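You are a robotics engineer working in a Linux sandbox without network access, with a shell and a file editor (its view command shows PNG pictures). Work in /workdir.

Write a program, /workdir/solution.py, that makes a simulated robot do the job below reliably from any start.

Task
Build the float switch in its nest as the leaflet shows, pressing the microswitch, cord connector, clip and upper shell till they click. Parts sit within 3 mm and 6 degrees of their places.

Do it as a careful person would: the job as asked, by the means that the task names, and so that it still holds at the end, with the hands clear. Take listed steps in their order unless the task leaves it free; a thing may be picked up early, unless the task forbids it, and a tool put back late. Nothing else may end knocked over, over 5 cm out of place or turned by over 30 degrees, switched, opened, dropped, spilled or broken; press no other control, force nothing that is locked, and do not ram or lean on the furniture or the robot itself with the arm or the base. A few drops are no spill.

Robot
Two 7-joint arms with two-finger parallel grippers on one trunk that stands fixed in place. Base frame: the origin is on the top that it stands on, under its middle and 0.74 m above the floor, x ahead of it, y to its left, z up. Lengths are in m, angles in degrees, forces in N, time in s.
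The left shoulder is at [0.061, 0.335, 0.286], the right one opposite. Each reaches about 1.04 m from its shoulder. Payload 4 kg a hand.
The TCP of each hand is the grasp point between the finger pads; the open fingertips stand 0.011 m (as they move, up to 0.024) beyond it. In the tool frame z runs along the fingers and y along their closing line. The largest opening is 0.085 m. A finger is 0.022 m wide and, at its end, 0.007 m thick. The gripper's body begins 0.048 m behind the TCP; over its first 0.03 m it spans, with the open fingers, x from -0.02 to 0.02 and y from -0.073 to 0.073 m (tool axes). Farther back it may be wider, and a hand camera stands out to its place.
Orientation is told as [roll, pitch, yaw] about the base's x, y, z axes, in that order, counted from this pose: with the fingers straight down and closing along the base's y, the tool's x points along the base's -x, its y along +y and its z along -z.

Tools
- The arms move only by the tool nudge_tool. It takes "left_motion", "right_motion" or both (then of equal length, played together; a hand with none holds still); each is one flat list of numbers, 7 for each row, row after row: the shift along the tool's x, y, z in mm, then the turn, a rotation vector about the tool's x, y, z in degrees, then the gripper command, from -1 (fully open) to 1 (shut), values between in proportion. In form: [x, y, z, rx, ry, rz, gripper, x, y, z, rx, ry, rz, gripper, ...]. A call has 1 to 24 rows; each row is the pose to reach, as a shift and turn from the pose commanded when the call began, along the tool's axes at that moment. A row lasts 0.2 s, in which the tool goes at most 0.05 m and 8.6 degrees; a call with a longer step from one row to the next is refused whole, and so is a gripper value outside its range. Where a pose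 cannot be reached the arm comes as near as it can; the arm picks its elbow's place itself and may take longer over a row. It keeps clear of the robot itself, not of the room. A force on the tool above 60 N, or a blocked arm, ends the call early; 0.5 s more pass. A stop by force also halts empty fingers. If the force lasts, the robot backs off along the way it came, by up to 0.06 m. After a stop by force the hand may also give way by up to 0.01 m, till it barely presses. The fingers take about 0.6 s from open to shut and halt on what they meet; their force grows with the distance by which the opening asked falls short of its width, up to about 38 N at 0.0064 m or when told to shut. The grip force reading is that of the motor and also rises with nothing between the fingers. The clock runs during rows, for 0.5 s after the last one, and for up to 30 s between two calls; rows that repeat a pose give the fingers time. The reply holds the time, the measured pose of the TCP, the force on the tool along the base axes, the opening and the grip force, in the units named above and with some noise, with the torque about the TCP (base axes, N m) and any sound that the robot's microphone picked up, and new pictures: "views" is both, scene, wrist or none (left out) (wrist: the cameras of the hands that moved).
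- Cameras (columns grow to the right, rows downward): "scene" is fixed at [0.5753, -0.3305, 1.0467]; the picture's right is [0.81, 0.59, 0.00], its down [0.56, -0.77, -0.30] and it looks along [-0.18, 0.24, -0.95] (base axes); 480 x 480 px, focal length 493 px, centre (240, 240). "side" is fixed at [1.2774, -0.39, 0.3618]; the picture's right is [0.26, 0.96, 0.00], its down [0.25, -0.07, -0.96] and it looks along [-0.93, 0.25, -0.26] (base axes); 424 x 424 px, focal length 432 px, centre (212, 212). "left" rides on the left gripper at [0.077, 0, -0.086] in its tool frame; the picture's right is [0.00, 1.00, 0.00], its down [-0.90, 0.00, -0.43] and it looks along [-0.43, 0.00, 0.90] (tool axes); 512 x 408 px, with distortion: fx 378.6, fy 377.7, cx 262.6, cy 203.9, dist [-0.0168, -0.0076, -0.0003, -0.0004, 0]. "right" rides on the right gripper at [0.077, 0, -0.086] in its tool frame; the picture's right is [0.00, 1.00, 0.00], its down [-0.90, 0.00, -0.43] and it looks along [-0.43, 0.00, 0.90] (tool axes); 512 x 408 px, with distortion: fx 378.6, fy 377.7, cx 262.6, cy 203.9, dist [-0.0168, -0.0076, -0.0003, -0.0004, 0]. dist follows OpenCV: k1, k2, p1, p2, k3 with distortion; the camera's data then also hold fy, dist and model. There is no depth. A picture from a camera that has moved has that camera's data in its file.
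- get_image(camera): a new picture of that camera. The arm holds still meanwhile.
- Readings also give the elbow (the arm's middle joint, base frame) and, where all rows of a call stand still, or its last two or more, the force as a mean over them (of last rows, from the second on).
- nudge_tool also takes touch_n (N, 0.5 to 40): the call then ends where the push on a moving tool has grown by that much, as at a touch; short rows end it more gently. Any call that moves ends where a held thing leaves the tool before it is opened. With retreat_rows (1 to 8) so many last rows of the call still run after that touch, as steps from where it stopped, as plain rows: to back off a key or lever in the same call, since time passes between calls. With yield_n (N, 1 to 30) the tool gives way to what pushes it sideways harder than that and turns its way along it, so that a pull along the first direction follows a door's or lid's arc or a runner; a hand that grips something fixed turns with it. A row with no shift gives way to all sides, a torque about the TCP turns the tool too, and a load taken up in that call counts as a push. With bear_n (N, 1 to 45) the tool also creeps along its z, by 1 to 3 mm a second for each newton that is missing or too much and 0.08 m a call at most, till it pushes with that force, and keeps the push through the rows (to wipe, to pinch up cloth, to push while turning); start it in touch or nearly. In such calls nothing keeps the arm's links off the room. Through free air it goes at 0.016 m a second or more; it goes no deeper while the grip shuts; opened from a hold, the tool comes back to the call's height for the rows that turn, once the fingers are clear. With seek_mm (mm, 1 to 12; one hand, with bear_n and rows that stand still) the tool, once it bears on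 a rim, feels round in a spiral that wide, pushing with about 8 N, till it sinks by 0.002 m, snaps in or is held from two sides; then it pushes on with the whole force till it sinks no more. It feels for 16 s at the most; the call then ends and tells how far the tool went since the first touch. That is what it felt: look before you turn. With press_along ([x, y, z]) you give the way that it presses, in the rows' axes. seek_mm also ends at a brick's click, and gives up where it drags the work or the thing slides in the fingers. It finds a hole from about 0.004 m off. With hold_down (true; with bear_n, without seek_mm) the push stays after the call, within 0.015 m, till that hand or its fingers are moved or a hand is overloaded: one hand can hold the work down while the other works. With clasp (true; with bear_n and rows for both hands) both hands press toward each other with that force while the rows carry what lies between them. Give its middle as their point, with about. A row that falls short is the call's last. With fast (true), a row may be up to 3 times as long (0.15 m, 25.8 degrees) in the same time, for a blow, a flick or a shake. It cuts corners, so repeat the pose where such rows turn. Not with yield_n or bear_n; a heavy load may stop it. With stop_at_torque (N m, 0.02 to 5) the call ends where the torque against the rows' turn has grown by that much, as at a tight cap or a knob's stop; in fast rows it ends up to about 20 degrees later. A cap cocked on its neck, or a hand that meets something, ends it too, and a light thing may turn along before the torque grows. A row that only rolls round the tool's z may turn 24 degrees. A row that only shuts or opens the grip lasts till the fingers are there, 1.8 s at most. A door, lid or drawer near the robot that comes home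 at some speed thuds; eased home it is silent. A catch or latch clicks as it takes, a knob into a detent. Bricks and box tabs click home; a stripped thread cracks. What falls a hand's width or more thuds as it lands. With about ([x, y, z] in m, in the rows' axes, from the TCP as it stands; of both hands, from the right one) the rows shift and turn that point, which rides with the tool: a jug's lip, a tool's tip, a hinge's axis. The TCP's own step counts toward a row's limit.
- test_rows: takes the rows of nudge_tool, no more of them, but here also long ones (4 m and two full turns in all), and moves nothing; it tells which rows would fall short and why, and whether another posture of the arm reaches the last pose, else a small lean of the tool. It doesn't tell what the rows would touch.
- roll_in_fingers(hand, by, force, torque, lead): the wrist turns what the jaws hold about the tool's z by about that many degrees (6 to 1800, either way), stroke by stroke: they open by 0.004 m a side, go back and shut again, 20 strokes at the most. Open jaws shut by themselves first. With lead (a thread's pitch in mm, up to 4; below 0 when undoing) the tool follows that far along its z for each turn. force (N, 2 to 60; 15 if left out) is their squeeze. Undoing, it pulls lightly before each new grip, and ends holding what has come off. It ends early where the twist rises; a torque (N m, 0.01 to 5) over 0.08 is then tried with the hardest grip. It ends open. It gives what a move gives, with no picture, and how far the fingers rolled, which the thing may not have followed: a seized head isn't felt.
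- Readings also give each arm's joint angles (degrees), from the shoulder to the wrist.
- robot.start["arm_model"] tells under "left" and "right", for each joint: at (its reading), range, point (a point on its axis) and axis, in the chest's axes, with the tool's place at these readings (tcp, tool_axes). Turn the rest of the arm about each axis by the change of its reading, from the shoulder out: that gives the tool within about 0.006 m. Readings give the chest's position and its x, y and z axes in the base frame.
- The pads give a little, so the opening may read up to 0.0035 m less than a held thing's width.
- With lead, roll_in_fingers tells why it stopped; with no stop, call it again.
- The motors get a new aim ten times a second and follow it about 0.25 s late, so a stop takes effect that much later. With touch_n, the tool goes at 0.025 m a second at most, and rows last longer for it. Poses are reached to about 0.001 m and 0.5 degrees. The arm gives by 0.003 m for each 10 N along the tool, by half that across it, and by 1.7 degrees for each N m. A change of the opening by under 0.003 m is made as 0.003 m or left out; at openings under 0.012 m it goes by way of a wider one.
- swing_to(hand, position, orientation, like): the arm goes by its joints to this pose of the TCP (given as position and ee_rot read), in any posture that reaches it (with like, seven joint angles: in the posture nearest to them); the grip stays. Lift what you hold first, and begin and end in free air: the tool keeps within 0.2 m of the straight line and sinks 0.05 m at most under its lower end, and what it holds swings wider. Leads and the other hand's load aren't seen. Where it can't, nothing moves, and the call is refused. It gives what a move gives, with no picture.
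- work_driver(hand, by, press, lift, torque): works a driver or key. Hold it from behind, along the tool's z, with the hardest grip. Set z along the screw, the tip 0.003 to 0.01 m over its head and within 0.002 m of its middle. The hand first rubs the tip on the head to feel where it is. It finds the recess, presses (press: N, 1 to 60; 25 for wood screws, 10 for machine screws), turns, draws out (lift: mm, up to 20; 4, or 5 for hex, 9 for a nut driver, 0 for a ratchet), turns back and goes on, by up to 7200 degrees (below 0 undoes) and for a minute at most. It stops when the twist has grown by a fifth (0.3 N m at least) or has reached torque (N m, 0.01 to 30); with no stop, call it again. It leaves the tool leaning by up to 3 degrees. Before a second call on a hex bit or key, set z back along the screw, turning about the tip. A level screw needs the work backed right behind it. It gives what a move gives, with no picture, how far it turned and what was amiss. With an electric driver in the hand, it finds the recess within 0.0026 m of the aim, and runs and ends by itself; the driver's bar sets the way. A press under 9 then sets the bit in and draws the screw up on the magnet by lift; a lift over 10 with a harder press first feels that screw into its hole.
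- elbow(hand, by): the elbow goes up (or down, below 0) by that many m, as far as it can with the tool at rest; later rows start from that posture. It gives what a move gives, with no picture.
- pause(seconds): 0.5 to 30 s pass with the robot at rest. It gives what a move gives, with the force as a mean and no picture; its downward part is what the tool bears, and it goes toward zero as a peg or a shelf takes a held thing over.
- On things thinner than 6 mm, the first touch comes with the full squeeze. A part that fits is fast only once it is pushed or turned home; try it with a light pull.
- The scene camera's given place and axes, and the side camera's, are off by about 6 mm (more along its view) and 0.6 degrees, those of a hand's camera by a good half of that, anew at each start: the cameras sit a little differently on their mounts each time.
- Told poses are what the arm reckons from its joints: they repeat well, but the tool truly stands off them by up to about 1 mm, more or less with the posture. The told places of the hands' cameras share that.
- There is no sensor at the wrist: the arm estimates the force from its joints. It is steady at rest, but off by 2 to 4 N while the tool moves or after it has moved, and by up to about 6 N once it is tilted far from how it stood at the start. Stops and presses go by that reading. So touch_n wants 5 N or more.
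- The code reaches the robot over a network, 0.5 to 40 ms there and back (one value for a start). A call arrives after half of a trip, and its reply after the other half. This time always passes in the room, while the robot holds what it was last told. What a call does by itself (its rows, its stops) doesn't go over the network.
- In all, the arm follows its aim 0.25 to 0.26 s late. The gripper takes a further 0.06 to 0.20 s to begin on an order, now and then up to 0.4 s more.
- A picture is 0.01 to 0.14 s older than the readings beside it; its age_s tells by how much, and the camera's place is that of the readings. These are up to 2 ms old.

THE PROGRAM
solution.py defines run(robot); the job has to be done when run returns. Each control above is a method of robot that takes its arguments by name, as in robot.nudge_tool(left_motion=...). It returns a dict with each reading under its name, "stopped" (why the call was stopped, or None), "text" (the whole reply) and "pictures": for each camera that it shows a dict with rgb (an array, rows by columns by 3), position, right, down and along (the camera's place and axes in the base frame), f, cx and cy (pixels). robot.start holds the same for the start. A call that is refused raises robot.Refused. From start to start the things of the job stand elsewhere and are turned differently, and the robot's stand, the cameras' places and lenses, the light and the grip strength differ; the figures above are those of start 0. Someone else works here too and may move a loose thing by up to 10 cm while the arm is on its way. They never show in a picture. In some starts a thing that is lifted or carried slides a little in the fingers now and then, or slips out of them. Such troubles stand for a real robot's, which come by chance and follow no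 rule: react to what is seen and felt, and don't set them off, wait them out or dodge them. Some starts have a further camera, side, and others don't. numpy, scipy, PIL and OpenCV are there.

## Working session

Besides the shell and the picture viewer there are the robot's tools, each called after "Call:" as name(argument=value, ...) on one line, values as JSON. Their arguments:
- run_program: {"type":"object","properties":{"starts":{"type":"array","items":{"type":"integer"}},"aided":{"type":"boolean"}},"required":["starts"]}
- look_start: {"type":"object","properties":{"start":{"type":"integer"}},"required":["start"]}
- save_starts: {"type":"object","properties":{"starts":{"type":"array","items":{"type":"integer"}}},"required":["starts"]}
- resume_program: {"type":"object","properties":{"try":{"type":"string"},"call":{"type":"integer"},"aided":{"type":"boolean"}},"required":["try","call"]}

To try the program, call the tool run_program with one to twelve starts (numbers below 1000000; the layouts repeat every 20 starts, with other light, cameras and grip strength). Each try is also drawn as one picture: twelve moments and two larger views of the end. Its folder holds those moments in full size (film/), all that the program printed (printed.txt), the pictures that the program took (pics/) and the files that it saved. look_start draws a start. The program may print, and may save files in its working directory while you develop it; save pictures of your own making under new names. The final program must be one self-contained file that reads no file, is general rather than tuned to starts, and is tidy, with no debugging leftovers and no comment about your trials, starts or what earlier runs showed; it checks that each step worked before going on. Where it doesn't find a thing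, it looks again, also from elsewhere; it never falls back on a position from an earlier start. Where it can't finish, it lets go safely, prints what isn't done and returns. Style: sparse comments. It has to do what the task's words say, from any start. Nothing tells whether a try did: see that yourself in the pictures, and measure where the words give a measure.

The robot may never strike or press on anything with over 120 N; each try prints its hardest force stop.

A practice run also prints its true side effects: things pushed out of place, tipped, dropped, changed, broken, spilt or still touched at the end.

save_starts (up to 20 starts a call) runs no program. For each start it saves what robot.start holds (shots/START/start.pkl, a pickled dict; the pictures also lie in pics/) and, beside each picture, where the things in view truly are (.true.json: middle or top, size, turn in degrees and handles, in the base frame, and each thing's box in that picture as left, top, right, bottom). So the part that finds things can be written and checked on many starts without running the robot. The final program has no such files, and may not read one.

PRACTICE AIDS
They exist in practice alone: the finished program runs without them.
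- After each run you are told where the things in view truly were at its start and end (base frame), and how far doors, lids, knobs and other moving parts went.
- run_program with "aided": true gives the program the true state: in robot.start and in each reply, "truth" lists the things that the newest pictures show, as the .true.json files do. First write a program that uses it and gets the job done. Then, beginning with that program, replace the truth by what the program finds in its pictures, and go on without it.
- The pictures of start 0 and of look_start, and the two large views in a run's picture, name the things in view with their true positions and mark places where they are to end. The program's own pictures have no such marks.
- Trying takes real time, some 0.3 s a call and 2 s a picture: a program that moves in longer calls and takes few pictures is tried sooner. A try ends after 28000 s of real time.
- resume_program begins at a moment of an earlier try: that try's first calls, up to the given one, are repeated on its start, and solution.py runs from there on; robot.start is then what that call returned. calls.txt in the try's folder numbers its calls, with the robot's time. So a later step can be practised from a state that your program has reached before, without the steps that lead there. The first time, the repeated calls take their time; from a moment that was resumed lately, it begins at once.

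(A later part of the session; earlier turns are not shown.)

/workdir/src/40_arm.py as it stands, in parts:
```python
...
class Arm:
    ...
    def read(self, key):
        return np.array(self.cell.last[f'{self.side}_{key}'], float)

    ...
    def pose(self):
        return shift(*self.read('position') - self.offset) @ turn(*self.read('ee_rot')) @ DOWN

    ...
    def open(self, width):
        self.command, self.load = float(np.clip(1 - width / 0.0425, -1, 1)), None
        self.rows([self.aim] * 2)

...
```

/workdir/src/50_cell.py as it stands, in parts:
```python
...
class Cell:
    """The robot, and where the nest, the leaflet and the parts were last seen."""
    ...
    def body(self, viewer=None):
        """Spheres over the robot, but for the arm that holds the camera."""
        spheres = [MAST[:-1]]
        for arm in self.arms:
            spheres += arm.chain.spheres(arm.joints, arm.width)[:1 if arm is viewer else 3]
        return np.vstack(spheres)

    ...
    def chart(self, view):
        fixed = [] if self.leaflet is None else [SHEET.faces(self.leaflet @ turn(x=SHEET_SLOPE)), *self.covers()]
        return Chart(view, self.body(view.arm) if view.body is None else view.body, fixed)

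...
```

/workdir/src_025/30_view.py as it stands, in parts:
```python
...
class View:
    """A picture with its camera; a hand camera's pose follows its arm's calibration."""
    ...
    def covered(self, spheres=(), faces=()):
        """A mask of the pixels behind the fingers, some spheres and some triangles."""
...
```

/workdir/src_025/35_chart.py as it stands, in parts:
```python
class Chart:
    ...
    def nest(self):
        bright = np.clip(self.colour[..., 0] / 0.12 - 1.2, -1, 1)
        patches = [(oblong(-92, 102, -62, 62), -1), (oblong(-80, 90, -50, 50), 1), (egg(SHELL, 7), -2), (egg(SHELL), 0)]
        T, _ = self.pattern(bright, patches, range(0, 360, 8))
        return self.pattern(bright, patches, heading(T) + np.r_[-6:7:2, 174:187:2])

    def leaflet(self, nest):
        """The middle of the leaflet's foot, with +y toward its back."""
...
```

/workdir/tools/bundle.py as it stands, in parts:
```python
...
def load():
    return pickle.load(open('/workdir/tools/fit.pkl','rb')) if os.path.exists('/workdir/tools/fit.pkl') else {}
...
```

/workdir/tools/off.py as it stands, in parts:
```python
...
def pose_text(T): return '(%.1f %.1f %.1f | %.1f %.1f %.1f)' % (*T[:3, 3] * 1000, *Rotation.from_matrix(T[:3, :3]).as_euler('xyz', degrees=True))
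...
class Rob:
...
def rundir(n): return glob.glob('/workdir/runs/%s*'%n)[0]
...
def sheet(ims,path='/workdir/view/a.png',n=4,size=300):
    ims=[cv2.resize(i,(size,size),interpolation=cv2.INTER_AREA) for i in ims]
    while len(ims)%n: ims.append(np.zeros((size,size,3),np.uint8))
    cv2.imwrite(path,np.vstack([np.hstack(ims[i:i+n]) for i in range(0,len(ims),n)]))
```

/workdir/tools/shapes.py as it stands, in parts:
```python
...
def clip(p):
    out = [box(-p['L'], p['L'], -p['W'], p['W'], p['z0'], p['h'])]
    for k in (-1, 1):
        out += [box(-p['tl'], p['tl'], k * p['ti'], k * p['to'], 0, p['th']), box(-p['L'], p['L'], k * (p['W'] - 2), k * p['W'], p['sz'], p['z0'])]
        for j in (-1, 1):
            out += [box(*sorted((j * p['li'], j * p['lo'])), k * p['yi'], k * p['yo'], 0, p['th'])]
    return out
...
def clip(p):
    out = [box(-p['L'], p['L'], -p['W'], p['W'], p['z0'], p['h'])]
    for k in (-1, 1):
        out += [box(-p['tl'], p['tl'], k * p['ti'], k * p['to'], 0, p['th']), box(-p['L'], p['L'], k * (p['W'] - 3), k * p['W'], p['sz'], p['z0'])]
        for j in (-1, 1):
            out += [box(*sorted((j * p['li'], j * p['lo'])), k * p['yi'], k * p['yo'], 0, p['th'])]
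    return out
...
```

Call:
run_program(starts=[25,26,27,28], aided=true)

```text
start 25: the program ran to its end; ended at 1333 s after 739 calls; force stops 0; side effects: none; picture: runs/028_start25/film.png
truly, at the start (base frame, m): lower shell middle [0.007, -0.187, 0.009], turned 12.0 degrees; ball cage middle [0.406, -0.355, 0.008], turned 54.0 degrees; striker middle [0.128, -0.214, 0.01], turned 89.0 degrees; steel ball middle [0.228, -0.368, 0.01], turned -153.0 degrees; microswitch middle [0.268, -0.091, 0.005], turned -126.0 degrees; cord connector middle [0.501, -0.311, 0.008], turned 19.0 degrees; cage clip middle [0.365, -0.154, 0.008], turned 108.0 degrees; upper shell middle [0.296, -0.534, 0.014], turned 110.0 degrees; leaflet middle [0.544, -0.04, 0.133], turned -53.0 degrees
truly, at the end (base frame, m): lower shell middle [0.284, -0.284, 0.017], turned -45.0 degrees; ball cage middle [0.272, -0.271, 0.02], turned -45.0 degrees; striker middle [0.287, -0.286, 0.025], turned -45.0 degrees; steel ball middle [0.27, -0.269, 0.024], turned 138.0 degrees; microswitch middle [0.3, -0.3, 0.023], turned -45.0 degrees; cord connector middle [0.325, -0.325, 0.022], turned -45.0 degrees; cage clip middle [0.272, -0.271, 0.032], turned -45.0 degrees; upper shell middle [0.284, -0.284, 0.032], turned -45.0 degrees
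Trouble: TEST DROP of the lower shell
Trouble: TEST DROP of the microswitch
Trouble: the fingers did not close on the microswitch
Trouble: TEST DROP of the cord connector
Trouble: TEST DROP of the ball cage
Trouble: the ball cage slipped out of the fingers
Trouble: TEST DROP of the striker
Trouble: TEST DROP of the steel ball
Trouble: TEST DROP of the clip
Trouble: TEST DROP of the upper shell
The float switch is built.
END sim time 1333.4 calls 736 real 1033

start 26: the program ran to its end; ended at 1089 s after 596 calls; force stops 0; side effects: none; picture: runs/028_start26/film.png
truly, at the start (base frame, m): lower shell middle [0.236, 0.009, 0.009], turned -178.0 degrees; ball cage middle [0.338, -0.026, 0.008], turned -172.0 degrees; striker middle [0.258, -0.158, 0.01], turned -166.0 degrees; steel ball middle [0.606, 0.062, 0.01], turned -115.0 degrees; microswitch middle [0.328, 0.138, 0.005], turned 106.0 degrees; cord connector middle [0.605, -0.143, 0.008], turned -151.0 degrees; cage clip middle [0.399, -0.219, 0.008], turned 163.0 degrees; upper shell middle [0.809, -0.122, 0.014], turned -49.0 degrees; leaflet middle [0.594, 0.275, 0.133], turned 19.0 degrees
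truly, at the end (base frame, m): lower shell middle [0.502, -0.05, 0.017], turned 0.0 degrees; ball cage middle [0.484, -0.05, 0.02], turned 0.0 degrees; striker middle [0.506, -0.05, 0.025], turned 0.0 degrees; steel ball middle [0.481, -0.05, 0.024], turned -153.0 degrees; microswitch middle [0.524, -0.05, 0.023], turned 0.0 degrees; cord connector middle [0.56, -0.05, 0.022], turned -1.0 degrees; cage clip middle [0.484, -0.05, 0.032], turned 0.0 degrees; upper shell middle [0.502, -0.05, 0.032], turned 0.0 degrees
Trouble: TEST DROP of the lower shell
Trouble: TEST DROP of the microswitch
Trouble: the fingers did not close on the microswitch
Trouble: the fingers did not close on the microswitch
Trouble: TEST DROP of the cord connector
Trouble: TEST DROP of the ball cage
Trouble: TEST DROP of the striker
Trouble: TEST DROP of the steel ball
Trouble: TEST DROP of the clip
Trouble: TEST DROP of the upper shell
The float switch is built.
END sim time 1089.5 calls 596 real 858

start 27: the program ran to its end; ended at 1383 s after 825 calls; force stops 0; side effects: none; picture: runs/028_start27/film.png
truly, at the start (base frame, m): lower shell middle [0.163, 0.049, 0.009], turned 22.0 degrees; ball cage middle [0.17, -0.044, 0.008], turned 35.0 degrees; striker middle [0.189, -0.11, 0.01], turned 60.0 degrees; steel ball middle [0.422, 0.036, 0.01], turned 54.0 degrees; microswitch middle [0.099, 0.134, 0.005], turned -166.0 degrees; cord connector middle [0.385, -0.237, 0.008], turned -70.0 degrees; cage clip middle [0.121, -0.172, 0.008], turned 24.0 degrees; upper shell middle [0.435, -0.084, 0.014], turned -114.0 degrees; leaflet middle [0.639, -0.073, 0.133], turned -87.0 degrees
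truly, at the end (base frame, m): lower shell middle [0.3, -0.052, 0.017], turned -91.0 degrees; ball cage middle [0.301, -0.035, 0.02], turned -91.0 degrees; striker middle [0.301, -0.057, 0.025], turned -90.0 degrees; steel ball middle [0.3, -0.025, 0.024], turned -1.0 degrees; microswitch middle [0.3, -0.075, 0.023], turned -91.0 degrees; cord connector middle [0.3, -0.11, 0.022], turned -90.0 degrees; cage clip middle [0.301, -0.035, 0.032], turned 90.0 degrees; upper shell middle [0.377, 0.115, 0.014], turned -90.0 degrees
Trouble: the nest and the leaflet are not to be seen
Trouble: TEST DROP of the lower shell
Trouble: TEST DROP of the microswitch
Trouble: TEST DROP of the cord connector
Trouble: TEST DROP of the ball cage
Trouble: TEST DROP of the striker
Trouble: TEST DROP of the steel ball
Trouble: TEST DROP of the clip
Trouble: TEST DROP of the upper shell
Trouble: the upper shell does not go in
Trouble: the upper shell does not go in
Trouble: the upper shell does not go in
Trouble: the upper shell does not go in
Not done: upper shell
END sim time 1382.7 calls 825 real 1188

start 28: the program ran to its end; ended at 636 s after 324 calls; force stops 0; side effects: none; picture: runs/028_start28/film.png
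truly, at the start (base frame, m): lower shell middle [0.147, -0.121, 0.009], turned -99.0 degrees; ball cage middle [0.419, 0.028, 0.008], turned 77.0 degrees; striker middle [0.272, -0.134, 0.01], turned 108.0 degrees; steel ball middle [0.472, -0.055, 0.01], turned -112.0 degrees; microswitch middle [0.081, -0.164, 0.005], turned -112.0 degrees; cord connector middle [0.31, 0.033, 0.008], turned 69.0 degrees; cage clip middle [0.508, 0.067, 0.008], turned 62.0 degrees; upper shell middle [0.406, -0.206, 0.014], turned -16.0 degrees; leaflet middle [0.42, 0.278, 0.133], turned 11.0 degrees
truly, at the end (base frame, m): lower shell middle [0.302, -0.05, 0.017], turned 0.0 degrees; ball cage middle [0.419, 0.028, 0.008], turned 77.0 degrees; striker middle [0.272, -0.134, 0.01], turned 108.0 degrees; steel ball middle [0.472, -0.055, 0.01], turned -112.0 degrees; microswitch middle [0.213, -0.155, 0.005], turned 0.0 degrees; cord connector middle [0.31, 0.033, 0.008], turned 69.0 degrees; cage clip middle [0.508, 0.067, 0.008], turned 62.0 degrees; upper shell middle [0.406, -0.206, 0.014], turned -16.0 degrees
Trouble: TEST DROP of the lower shell
Trouble: TEST DROP of the microswitch
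Trouble: the fingers did not close on the microswitch
Trouble: the fingers did not close on the microswitch
Trouble: the fingers did not close on the microswitch
Trouble: the fingers did not close on the microswitch
Not done: microswitch, cord connector, ball cage, striker, steel ball, clip, upper shell
END sim time 636.5 calls 323 real 505
```

```bash
cd /workdir; F='^nest moved\|^in hand\|as much as was asked\|^hover\|^guesses\|astray took\|^mount\|^spot'; echo 27; head -24 runs/028_start27/notes.txt | cut -c1-150; awk '/===== steel/{f=1} f' runs/028_start27/notes.txt | grep -v "$F" | grep -v "^track\|^push" | cut -c1-170 | head -48
```

```text
27
nest (596.3 -219.6 0.0 | 0.0 0.0 96.0) 0.381
mount left [-0.96    0.0761  5.1047] [-0.011   0.1051  0.2105] 0.677
mount left [-1.0291 -0.0404  5.5146] [-0.0681  0.1356  0.1919] 0.749
mount left [-0.9839 -0.3725  5.1507] [-0.168   0.1124  0.1983] 0.771
mount left [-1.0197 -0.1415  5.5136] [-0.0871  0.1305  0.1731] 0.789
nest (301.2 -51.9 0.0 | 0.0 0.0 -92.0) 0.851
leaflet (541.2 -123.9 0.0 | 0.0 0.0 -87.0) 0.453
leaflet (544.8 -178.4 0.0 | 0.0 0.0 -87.0) 0.373
leaflet (156.8 316.5 0.0 | 0.0 0.0 68.0) 0.404
mount right [ 0.2976 -0.4843  1.0122] [-0.1589  0.0771 -0.3825] 0.719
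mount right [ 0.0268 -0.7859  0.1403] [-0.2136  0.2055 -0.4341] 0.764
mount right [ 0.0833 -0.5255  0.478 ] [-0.124   0.1866 -0.3931] 0.771
mount right [ 0.0032 -0.998  -0.053 ] [-0.2587  0.2217 -0.4115] 0.754
leaflet (-202.0 -228.4 0.0 | 0.0 0.0 70.0) 0.377
leaflet (151.8 364.0 0.0 | 0.0 0.0 70.0) 0.323
leaflet (541.1 -81.0 0.0 | 0.0 0.0 -87.0) 0.472
leaflet (309.0 197.6 0.0 | 0.0 0.0 -11.0) 0.404
TROUBLE the nest and the leaflet are not to be seen 59.7 40
nest (596.3 -219.6 0.0 | 0.0 0.0 96.0) 0.384
nest (298.5 -53.6 0.0 | 0.0 0.0 -90.0) 0.866
leaflet (170.5 -105.6 0.0 | 0.0 0.0 76.0) 0.452
leaflet (544.1 -79.5 0.0 | 0.0 0.0 -87.0) 0.665
nest (300.5 -54.9 -0.6 | -0.0 -0.0 -90.0) 0.737 [0.74, 0.36]
spot lower shell None [4.0, 12.5, 15.9]
===== steel ball 666.2 360
recognise steel ball 0.498 (422.1 35.8 -0.0 | 0.0 0.0 -2.9) colour 1.081
grasp (0, 0) True left width 0.019 lie None
gripped (422.3 36.1 -0.1 | -0.0 -0.0 100.0) 0.481 width 0.019 in hand (0.2 0.0 -0.0 | -0.1 -0.2 0.1)
TROUBLE TEST DROP of the steel ball 682.7 375
===== steel ball 682.7 375
astray steel ball score 6.977 share 0.603 [424.9  34.    9.3] yaw 1.801 lean 0.004 TRUE c(425.0 34.0 10.0) yaw 56.0 tilt 10 z [-0.002, 0.021]
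recognise upper shell 0.145 (441.2 -52.3 0.0 | 0.0 0.0 116.4) colour 0.035
grasp (0, 0) True left width 0.019 lie None
gripped (424.7 34.0 -0.2 | 0.0 -0.1 140.0) 0.545 width 0.019 in hand (0.6 0.0 -0.1 | 0.1 -0.3 0.1)
down (0.1 0.2 7.4 | 0.1 0.2 0.0) [ 0.2 -1.1  0.6] proud 7.475
built steel ball (0.3 0.0 0.4 | -1.0 -0.3 0.3) 0.667 TRUE c(-21.0 0.4 16.8) yaw 96 tilt 11 z [0.013, 0.036]
===== clip 718.3 401
recognise clip 0.696 (120.7 -171.4 0.3 | -0.0 -0.0 24.2) colour 0.097
grasp (0, 0) True left width 0.033 lie None
gripped (120.9 -171.9 0.2 | -0.0 0.1 24.3) 0.767 width 0.033 in hand (0.3 -0.0 -0.3 | -0.1 0.1 0.0)
TROUBLE TEST DROP of the clip 740.3 416
===== clip 740.3 416
astray clip score 20.758 share 0.773 [  95.9 -212.6    7.7] yaw -158.43 lean 0.021 TRUE c(96.0 -213.0 8.0) yaw 22.0 tilt 0 z [0.0, 0.016]
grasp (0, 0) True left width 0.033 lie None
gripped (96.2 -212.4 0.0 | 0.1 0.0 -158.3) 0.774 width 0.033 in hand (0.1 0.0 0.0 | 0.2 -0.0 0.1)
SLID (-0.1 -0.0 -2.9 | -0.0 0.4 -0.0) kept 0.363 free 0.706 px 6.83 TRUE c(-17.0 1.3 62.8) yaw 180 tilt 1 z [0.063, 0.079]
down (-0.3 -0.0 1.1 | -0.1 0.2 0.1) [-0.4  0.   3. ] proud 1.153
built clip (-0.4 0.1 1.2 | 0.2 0.1 0.0) 0.824 TRUE c(-17.8 0.4 24.5) yaw 180 tilt 0 z [0.025, 0.041]
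press touch (0.4 -0.1 0.4 | -0.1 0.0 -0.0) [-0.8 -1.4  6.9]
   [nudge_tool t=797.9] heard: snap
built clip (-1.5 -0.1 0.7 | 0.2 1.1 0.1) 0.733 TRUE c(-18.9 0.3 23.5) yaw 180 tilt 0 z [0.024, 0.04]
===== upper shell 802.0 452
recognise upper shell 0.858 (434.0 -84.9 0.4 | 0.0 -0.0 -113.7) colour 0.643
grasp (0, 0) True left width 0.057 lie None
gripped (434.4 -84.8 0.7 | 0.0 0.1 -114.3) 0.88 width 0.057 in hand (-0.4 -0.3 -0.2 | -0.1 0.1 -0.8)
TROUBLE TEST DROP of the upper shell 821.9 467
===== upper shell 821.9 467
astray upper shell score 18.995 share 0.885 [453.3 -66.4  14.9] yaw -115.487 lean 0.02 TRUE c(454.0 -66.0 14.0) yaw -115.0 tilt 0 z [0.0, 0.029]
grasp (0, 0) True right width 0.057 lie None
gripped (453.3 -67.7 -0.6 | -0.0 0.1 -115.2) 0.859 width 0.057 in hand (-0.4 -0.0 -0.2 | -0.2 0.1 0.1)
SLID (0.6 -0.1 1.0 | -0.1 -3.1 0.0) kept 0.41 free 0.855 px 2.707 TRUE c(-3.3 -0.4 29.6) yaw 0 tilt 4 z [0.019, 0.055]
down (0.8 0.2 4.9 | -0.3 -3.3 0.1) [-1.3  0.5  1.6] proud 7.766
SLID (0.6 -0.0 1.3 | -0.1 -3.4 -0.0) kept 0.404 free 0.842 px 2.405 TRUE c(-3.3 -0.1 29.7) yaw 0 tilt 4 z [0.019, 0.055]
down (0.0 1.2 5.0 | -0.1 -3.5 0.1) [-1.3  2.1  8.6] proud 7.976
SLID (0.6 -0.0 1.0 | -0.0 -2.9 -0.0) kept 0.444 free 0.786 px 2.425 TRUE c(-4.5 -0.1 29.6) yaw 0 tilt 4 z [0.019, 0.055]
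down (0.3 0.9 4.9 | -0.1 -3.3 0.1) [0.1 1.3 9.8] proud 7.651
SLID (0.4 0.0 1.0 | 0.1 -2.8 -0.0) kept 0.519 free 0.789 px 2.407 TRUE c(-3.2 -1.0 28.9) yaw 0 tilt 3 z [0.019, 0.054]
down (0.3 0.2 4.5 | 0.0 -2.9 0.1) [0.7 0.1 1.1] proud 6.947
SLID (0.5 -0.0 1.6 | -0.1 -4.0 -0.1) kept 0.355 free 0.759 px 3.116 TRUE c(-4.2 0.8 29.7) yaw -0 tilt 4 z [0.018, 0.055]
down (0.2 0.4 5.0 | -0.0 -4.0 -0.0) [-0.8  1.8  8.5] proud 8.319
SLID (0.6 -0.0 1.5 | -0.0 -4.1 -0.0) kept 0.308 free 0.751 px 4.311 TRUE c(-4.4 -1.0 29.7) yaw -0 tilt 4 z [0.018, 0.055]
down (0.0 0.4 4.8 | 0.1 -4.2 -0.1) [1.1 2.  7.3] proud 8.381
```

```bash
cd /workdir; F='^nest moved\|^in hand\|as much as was asked\|^hover\|^guesses\|astray took\|^mount\|^spot'; awk '/===== micro/{f=1} f' runs/028_start28/notes.txt | grep -v "$F" | cut -c1-170 | head -90
```

```text
===== microswitch 88.3 56
recognise microswitch 0.75 (80.9 -164.9 0.0 | -0.0 -0.0 -112.0) colour 0.363
grasp (0, 0) True left width 0.028 lie None
track (80.5 -165.1 0.1 | -0.0 -0.0 -111.9) 0.769
track (80.3 -165.4 0.1 | -0.0 -0.0 -112.1) 0.785
gripped (80.4 -165.0 0.0 | 0.0 -0.0 -111.8) 0.764 width 0.028 in hand (-0.1 -0.1 -0.1 | -0.1 -0.0 0.3)
TROUBLE TEST DROP of the microswitch 110.4 73
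===== microswitch 110.4 73
astray microswitch score 9.35 share 0.586 [  74.6 -145.    10.4] yaw -167.813 lean 90.0 TRUE c(74.0 -145.0 9.0) yaw 96.0 tilt 90 z [0.0, 0.019]
print [0, 0.055411053250449566, 0, 0]
grasp (6, 0) False left width 0.028 lie 24.0
track (73.9 -139.9 11.1 | -176.8 89.4 98.7) 0.674
track (74.1 -139.7 10.6 | -174.3 88.8 101.1) 0.696
gripped (74.5 -139.6 10.6 | -176.3 88.7 100.0) 0.508 width 0.028 in hand (-0.2 -0.1 -0.4 | -1.0 0.2 -0.2)
set down at (211.7 -153.8 3.2 | -0.0 24.0 -0.0)
===== microswitch 154.3 94
astray microswitch score 14.849 share 0.82 [ 206.8 -152.2    4.8] yaw 175.455 lean 179.872 TRUE c(210.0 -153.0 5.0) yaw 176.0 tilt 180 z [0.0, 0.011]
print [0, 0, -0.10939034993832236, -0.11910585335948971]
recognise striker 0.776 (271.0 -133.5 -0.0 | 0.0 -0.0 107.9) colour 0.02
grasp (42, 0) False right width 0.022 lie 90.128
track (209.3 -153.5 9.8 | 179.6 -0.0 175.7) 0.866
track (209.3 -153.5 9.6 | 180.0 0.1 175.8) 0.863
TROUBLE the fingers did not close on the microswitch 195.7 118
===== microswitch 195.7 118
astray microswitch score 14.93 share 0.809 [ 207.6 -154.6    4.2] yaw 173.957 lean 0.128 TRUE c(209.0 -154.0 5.0) yaw 174.0 tilt 180 z [0.0, 0.011]
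print [-0.11627901854326293, -0.11048943329457497, 0, 0]
grasp (30, 0) False right width 0.022 lie 90.125
track (208.1 -154.6 9.5 | -179.9 -0.1 173.9) 0.859
track (208.2 -155.0 9.5 | 180.0 0.0 173.7) 0.842
TROUBLE the fingers did not close on the microswitch 221.6 131
===== microswitch 221.6 131
astray microswitch score 14.784 share 0.802 [ 206.2 -156.4    4.2] yaw 172.446 lean 0.13 TRUE c(207.0 -156.0 6.0) yaw 172.0 tilt 175 z [0.0, 0.012]
print [-0.11717408733040806, -0.11556797859457019, 0, 0]
grasp (36, 0) False left width 0.022 lie 90.128
track (205.3 -156.3 9.7 | -179.9 -0.1 172.2) 0.857
track (205.6 -156.5 10.3 | -179.9 0.1 172.6) 0.869
TROUBLE the fingers did not close on the microswitch 254.8 145
===== microswitch 254.8 145
astray microswitch score 13.902 share 0.769 [ 205.9 -156.3    5.2] yaw 171.123 lean 0.13 TRUE c(208.0 -157.0 5.0) yaw 171.0 tilt 180 z [0.0, 0.011]
print [-0.10314491500274466, -0.12915232499801185, 0, 0]
grasp (36, 0) False left width 0.022 lie 90.124
track (206.2 -156.6 10.6 | 179.9 -0.1 170.8) 0.868
track (206.3 -156.3 10.8 | 179.9 0.0 171.2) 0.861
TROUBLE the fingers did not close on the microswitch 290.4 164
===== microswitch 290.4 164
astray microswitch score 14.081 share 0.777 [ 204.4 -158.4    5.1] yaw 171.181 lean 0.13 TRUE c(207.0 -159.0 5.0) yaw 171.0 tilt 180 z [0.0, 0.011]
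print [-0.12159032372439675, -0.115035119186186, 0, 0]
grasp (30, 0) False left width 0.022 lie 90.124
track (205.0 -159.1 10.5 | -179.8 -0.1 171.1) 0.869
track (205.3 -158.5 11.0 | 179.8 -0.0 171.2) 0.83
gripped (204.4 -158.5 11.0 | 179.9 0.1 172.1) 0.461 width 0.018 in hand (0.5 -0.2 -0.1 | -0.0 -0.3 -1.1)
set down at (209.3 -154.6 13.9 | 90.1 -0.0 90.1)
===== microswitch 345.5 189
astray microswitch score 10.95 share 0.728 [ 214.5 -152.2   13.6] yaw 90.234 lean 89.998 TRUE c(215.0 -155.0 14.0) yaw 91.0 tilt 90 z [0.0, 0.028]
print [0.25943821608316847, 0.16511094222590617, 0, 0]
recognise striker 0.794 (271.5 -133.7 -0.0 | -0.0 -0.0 107.8) colour 0.061
grasp (30, 0) False right width 0.022 lie 0.0
track (211.1 -154.1 13.4 | 90.6 0.0 90.6) 0.817
track (210.6 -154.3 13.1 | 90.8 0.0 90.5) 0.821
gripped (210.0 -153.5 13.1 | 90.7 0.2 90.2) 0.451 width 0.018 in hand (0.5 0.2 -0.3 | -0.2 -0.4 -0.4)
set down at (214.5 -153.0 0.0 | 0.0 0.0 -90.0)
===== microswitch 400.3 211
astray microswitch score 14.061 share 0.81 [ 214.2 -155.4    4.4] yaw -89.836 lean 0.124 TRUE c(213.0 -153.0 5.0) yaw -90.0 tilt 0 z [0.0, 0.011]
print [0.3478288407172937, 0.0028225645094716867, 0, 0]
recognise striker 0.797 (271.7 -135.3 -0.0 | -0.0 0.0 107.1) colour 11.823
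grasp (-8, 0) False right width 0.028 lie 0.0
track (214.3 -154.6 -0.8 | 0.0 -0.1 -90.0) 0.739
track (214.3 -155.2 -0.9 | 0.0 -0.1 -89.9) 0.809
gripped (214.3 -155.3 -1.0 | -0.0 0.3 -89.9) 0.8 width 0.028 in hand (-0.1 0.0 0.0 | -0.1 0.4 -0.1)
set down at (215.3 -153.8 0.0 | 0.0 0.0 180.0)
===== microswitch 439.1 230
astray microswitch score 13.444 share 0.777 [ 214.9 -154.     4.1] yaw -179.512 lean 0.131 TRUE c(216.0 -153.0 5.0) yaw -180.0 tilt 0 z [0.0, 0.011]
print [0.33311539076890484, 0.00209661847888154, 0, 0]
recognise striker 0.771 (273.1 -135.6 -0.0 | 0.0 -0.0 107.7) colour 0.551
grasp (-8, 0) False left width 0.028 lie 0.0
track (214.0 -152.5 -1.0 | -0.0 -0.1 -179.7) 0.834
track (214.0 -152.5 -0.6 | 0.0 -0.1 -179.0) 0.759
gripped (213.8 -153.0 -0.6 | 0.0 -0.4 -179.5) 0.788 width 0.028 in hand (0.4 0.0 -0.3 | -0.1 -0.2 -0.5)
set down at (213.7 -153.8 0.0 | 0.0 0.0 -0.0)
===== microswitch 485.6 249
astray microswitch score 14.035 share 0.816 [ 214.  -154.     4.7] yaw 0.131 lean 179.868 TRUE c(212.0 -154.0 5.0) yaw 0.0 tilt 0 z [0.0, 0.011]
print [0, 0, 0.338462738855075, 0.321018195625347]
recognise striker 0.822 (271.6 -133.7 -0.0 | -0.0 0.0 107.3) colour 9.903
grasp (-8, 0) False left width 0.028 lie 0.0
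track (213.2 -154.2 -0.5 | 0.0 -0.1 0.4) 0.787
track (213.5 -154.3 -0.3 | -0.0 -0.1 0.1) 0.859
gripped (213.4 -154.6 -0.3 | -0.0 -0.4 -0.1) 0.821 width 0.028 in hand (0.1 -0.1 -0.0 | -0.1 -0.2 -0.1)
set down at (213.7 -153.8 0.0 | 0.0 0.0 -0.0)
===== microswitch 522.4 267
astray microswitch score 14.255 share 0.828 [ 214.1 -154.1    5.1] yaw 0.366 lean 0.136 TRUE c(212.0 -154.0 5.0) yaw 0.0 tilt 0 z [0.0, 0.011]
```

```bash
cd /workdir; cat tools/mont.py | head -30; grep -h "^leaflet" runs/02[0-8]*/notes.txt | awk '{print $NF}' | tr '\n' ' '; python3 - <<'E'
import pickle,cv2,numpy as np
start,log=pickle.load(open('runs/028_start27/log.pkl','rb'))
ims=[]
for i,(k,a,o) in enumerate(log[:50]):
    if k=='get_image':
        p=list(o['pictures'].values())[0]
        if a['camera']=='scene' or p['position'][2]>0.3: ims.append((i,cv2.resize(np.asarray(p['rgb'])[...,2::-1],(400,320))))
print([i for i,_ in ims])
keep=[im for i,im in ims if i in (2,3,4) or True]
sel=[im for (i,im) in ims if log[i][1]['camera']=='scene' or log[i-1][0]!='nudge_tool' or log[i+1][0]!='nudge_tool']
while len(sel)%4: sel.append(np.zeros_like(sel[0]))
cv2.imwrite('view/a.png',np.vstack([np.hstack(sel[i:i+4]) for i in range(0,len(sel),4)]))
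E
```

```text
import sys,cv2,numpy as np
def mont(ims,cols,out,scale=1.0,labels=None):
    ims=[cv2.resize(i,None,fx=scale,fy=scale,interpolation=cv2.INTER_CUBIC if scale>1 else cv2.INTER_AREA) if scale!=1 else i.copy() for i in ims]
    h=max(i.shape[0] for i in ims); w=max(i.shape[1] for i in ims)
    rows=(len(ims)+cols-1)//cols
    M=np.zeros((rows*h,cols*w,3),np.uint8)
    for k,i in enumerate(ims):
        if i.ndim==2: i=cv2.cvtColor(i,cv2.COLOR_GRAY2BGR)
        if labels: cv2.putText(i,str(labels[k]),(3,14),0,0.5,(0,255,255),1)
        M[k//cols*h:k//cols*h+i.shape[0],k%cols*w:k%cols*w+i.shape[1]]=i
    cv2.imwrite(out,M)
if __name__=='__main__':
    out,cols,scale=sys.argv[1],int(sys.argv[2]),float(sys.argv[3])
    fs=sys.argv[4:]
    mont([cv2.imread(f) for f in fs],cols,out,scale,[f.replace('/pics','')[-28:] for f in fs])
0.656 0.44 0.452 0.464 0.488 0.461 0.548 0.717 0.73 0.891 0.905 0.895 0.648 0.86 0.791 0.905 0.651 0.789 0.826 0.684 0.945 0.651 0.945 0.768 0.537 0.782 0.753 0.732 0.683 0.842 0.867 0.453 0.373 0.404 0.377 0.323 0.472 0.404 0.452 0.665 0.582 [4, 7, 9, 11, 13, 14, 16, 19, 23, 25, 27, 29, 30, 33, 36, 39, 42, 44, 47]
```

View /workdir/view/a.png

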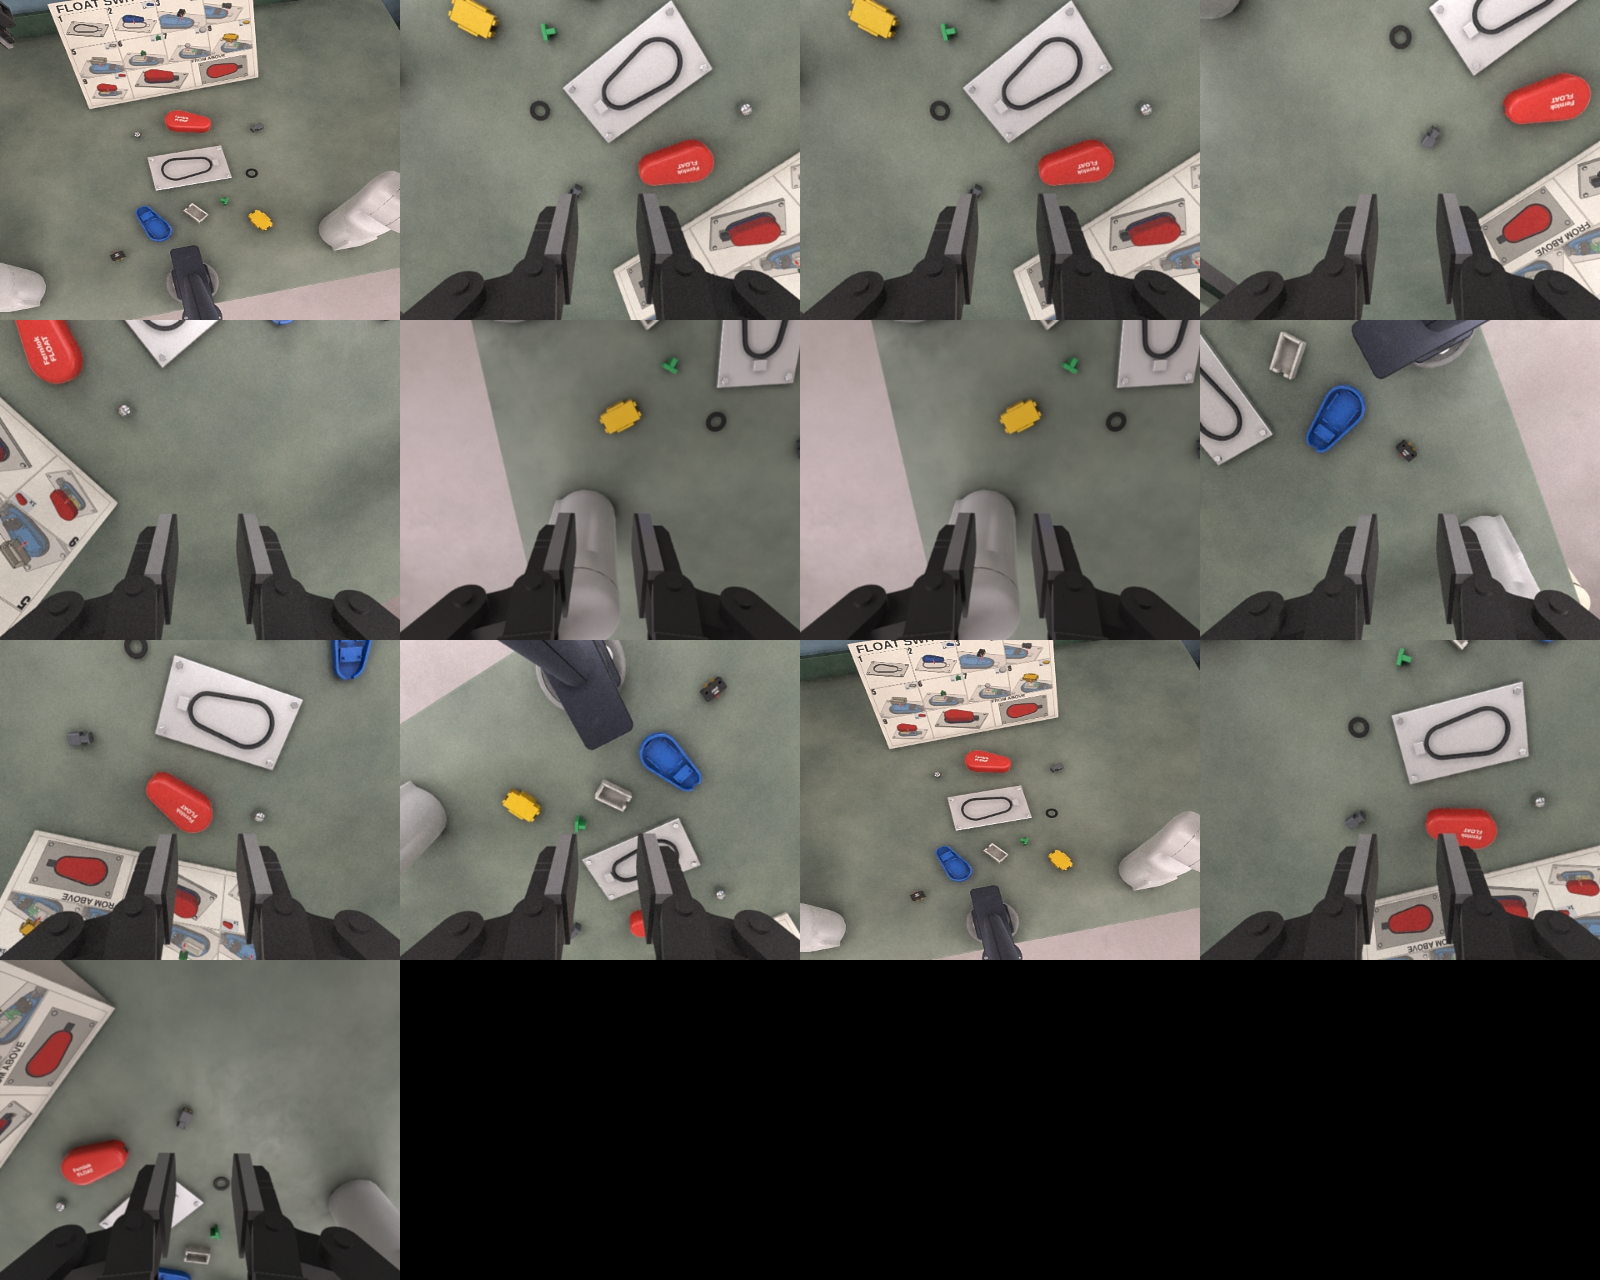

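```bash
cd /workdir; cat > tools/t_scene.py <<'E'
exec(open('/workdir/tools/off.py').read())
ims=[]
for run in sys.argv[1:]:
    start,log=pickle.load(open(rundir(run)+'/log.pkl','rb'))
    r=Rob(); r.start=start; r.log=[]; cell=Cell(r)
    i=next(i for i,(k,a,o) in enumerate(log) if k=='get_image' and a['camera']=='scene')
    cell.last=next(o for _,_,o in log[i::-1] if 'left_width' in o)
    v=View(log[i][2]['pictures']['scene']); v.body=cell.body()
    ch=cell.chart(v); T,s=ch.nest(); L,sl=ch.leaflet(T)
    print(run,v.pose[:3,3],pose_text(T),round(s,2),pose_text(L),round(sl,2),ch.bench)
    m=v.covered(v.body); im=v.rgb[...,::-1].copy(); im[m>0]=im[m>0]*0.5+[0,0,100]
    c=np.clip(ch.colour[...,0]*255+128,0,255)*ch.known
    ims+=[im.astype(np.uint8),cv2.cvtColor(c.astype(np.uint8),cv2.COLOR_GRAY2BGR)]
sheet(ims,n=4,size=380)
E
python3 tools/t_scene.py 028_start27 020_start7; grep -c "^nest (" runs/02[0-8]*/notes.txt | tr '\n' ' '; for f in runs/02[0-8]*/notes.txt; do head -1 $f | awk '{printf "%s ", $NF}'; done
```

```text
028_start27 [-0.075  0.004  0.989] (596.3 -219.6 0.0 | 0.0 0.0 96.0) 0.38 (464.3 -615.6 0.0 | 0.0 0.0 158.0) 0.48 [ 4.776 -0.016 -0.109]
020_start7 [-0.217 -0.001  1.343] (306.0 -49.7 0.0 | 0.0 0.0 -90.0) 0.58 (546.0 -69.7 0.0 | 0.0 0.0 -87.0) 0.7 [ 4.718 -0.09  -0.111]
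runs/020_start5/notes.txt:3 runs/020_start7/notes.txt:3 runs/020_start8/notes.txt:2 runs/020_start9/notes.txt:2 runs/021_start10/notes.txt:2 runs/021_start11/notes.txt:2 runs/021_start12/notes.txt:2 runs/021_start13/notes.txt:2 runs/021_start15/notes.txt:2 runs/021_start17/notes.txt:2 runs/022_start11/notes.txt:2 runs/022_start14/notes.txt:2 runs/022_start17/notes.txt:2 runs/022_start18/notes.txt:2 runs/022_start19/notes.txt:2 runs/022_start20/notes.txt:2 runs/023_start14/notes.txt:2 runs/024_start20/notes.txt:2 runs/025_start21/notes.txt:2 runs/025_start22/notes.txt:2 runs/025_start23/notes.txt:2 runs/025_start24/notes.txt:2 runs/026_start21/notes.txt:2 runs/027_start19/notes.txt:2 runs/028_start25/notes.txt:2 runs/028_start26/notes.txt:2 runs/028_start27/notes.txt:5 runs/028_start28/notes.txt:2 0.417 0.582 0.862 0.889 0.854 0.839 0.869 0.829 0.849 0.824 0.839 0.844 0.824 0.798 0.882 0.838 0.844 0.838 0.882 0.875 0.852 0.829 0.854 0.882 degrees) 0.868 0.381 0.835 
```

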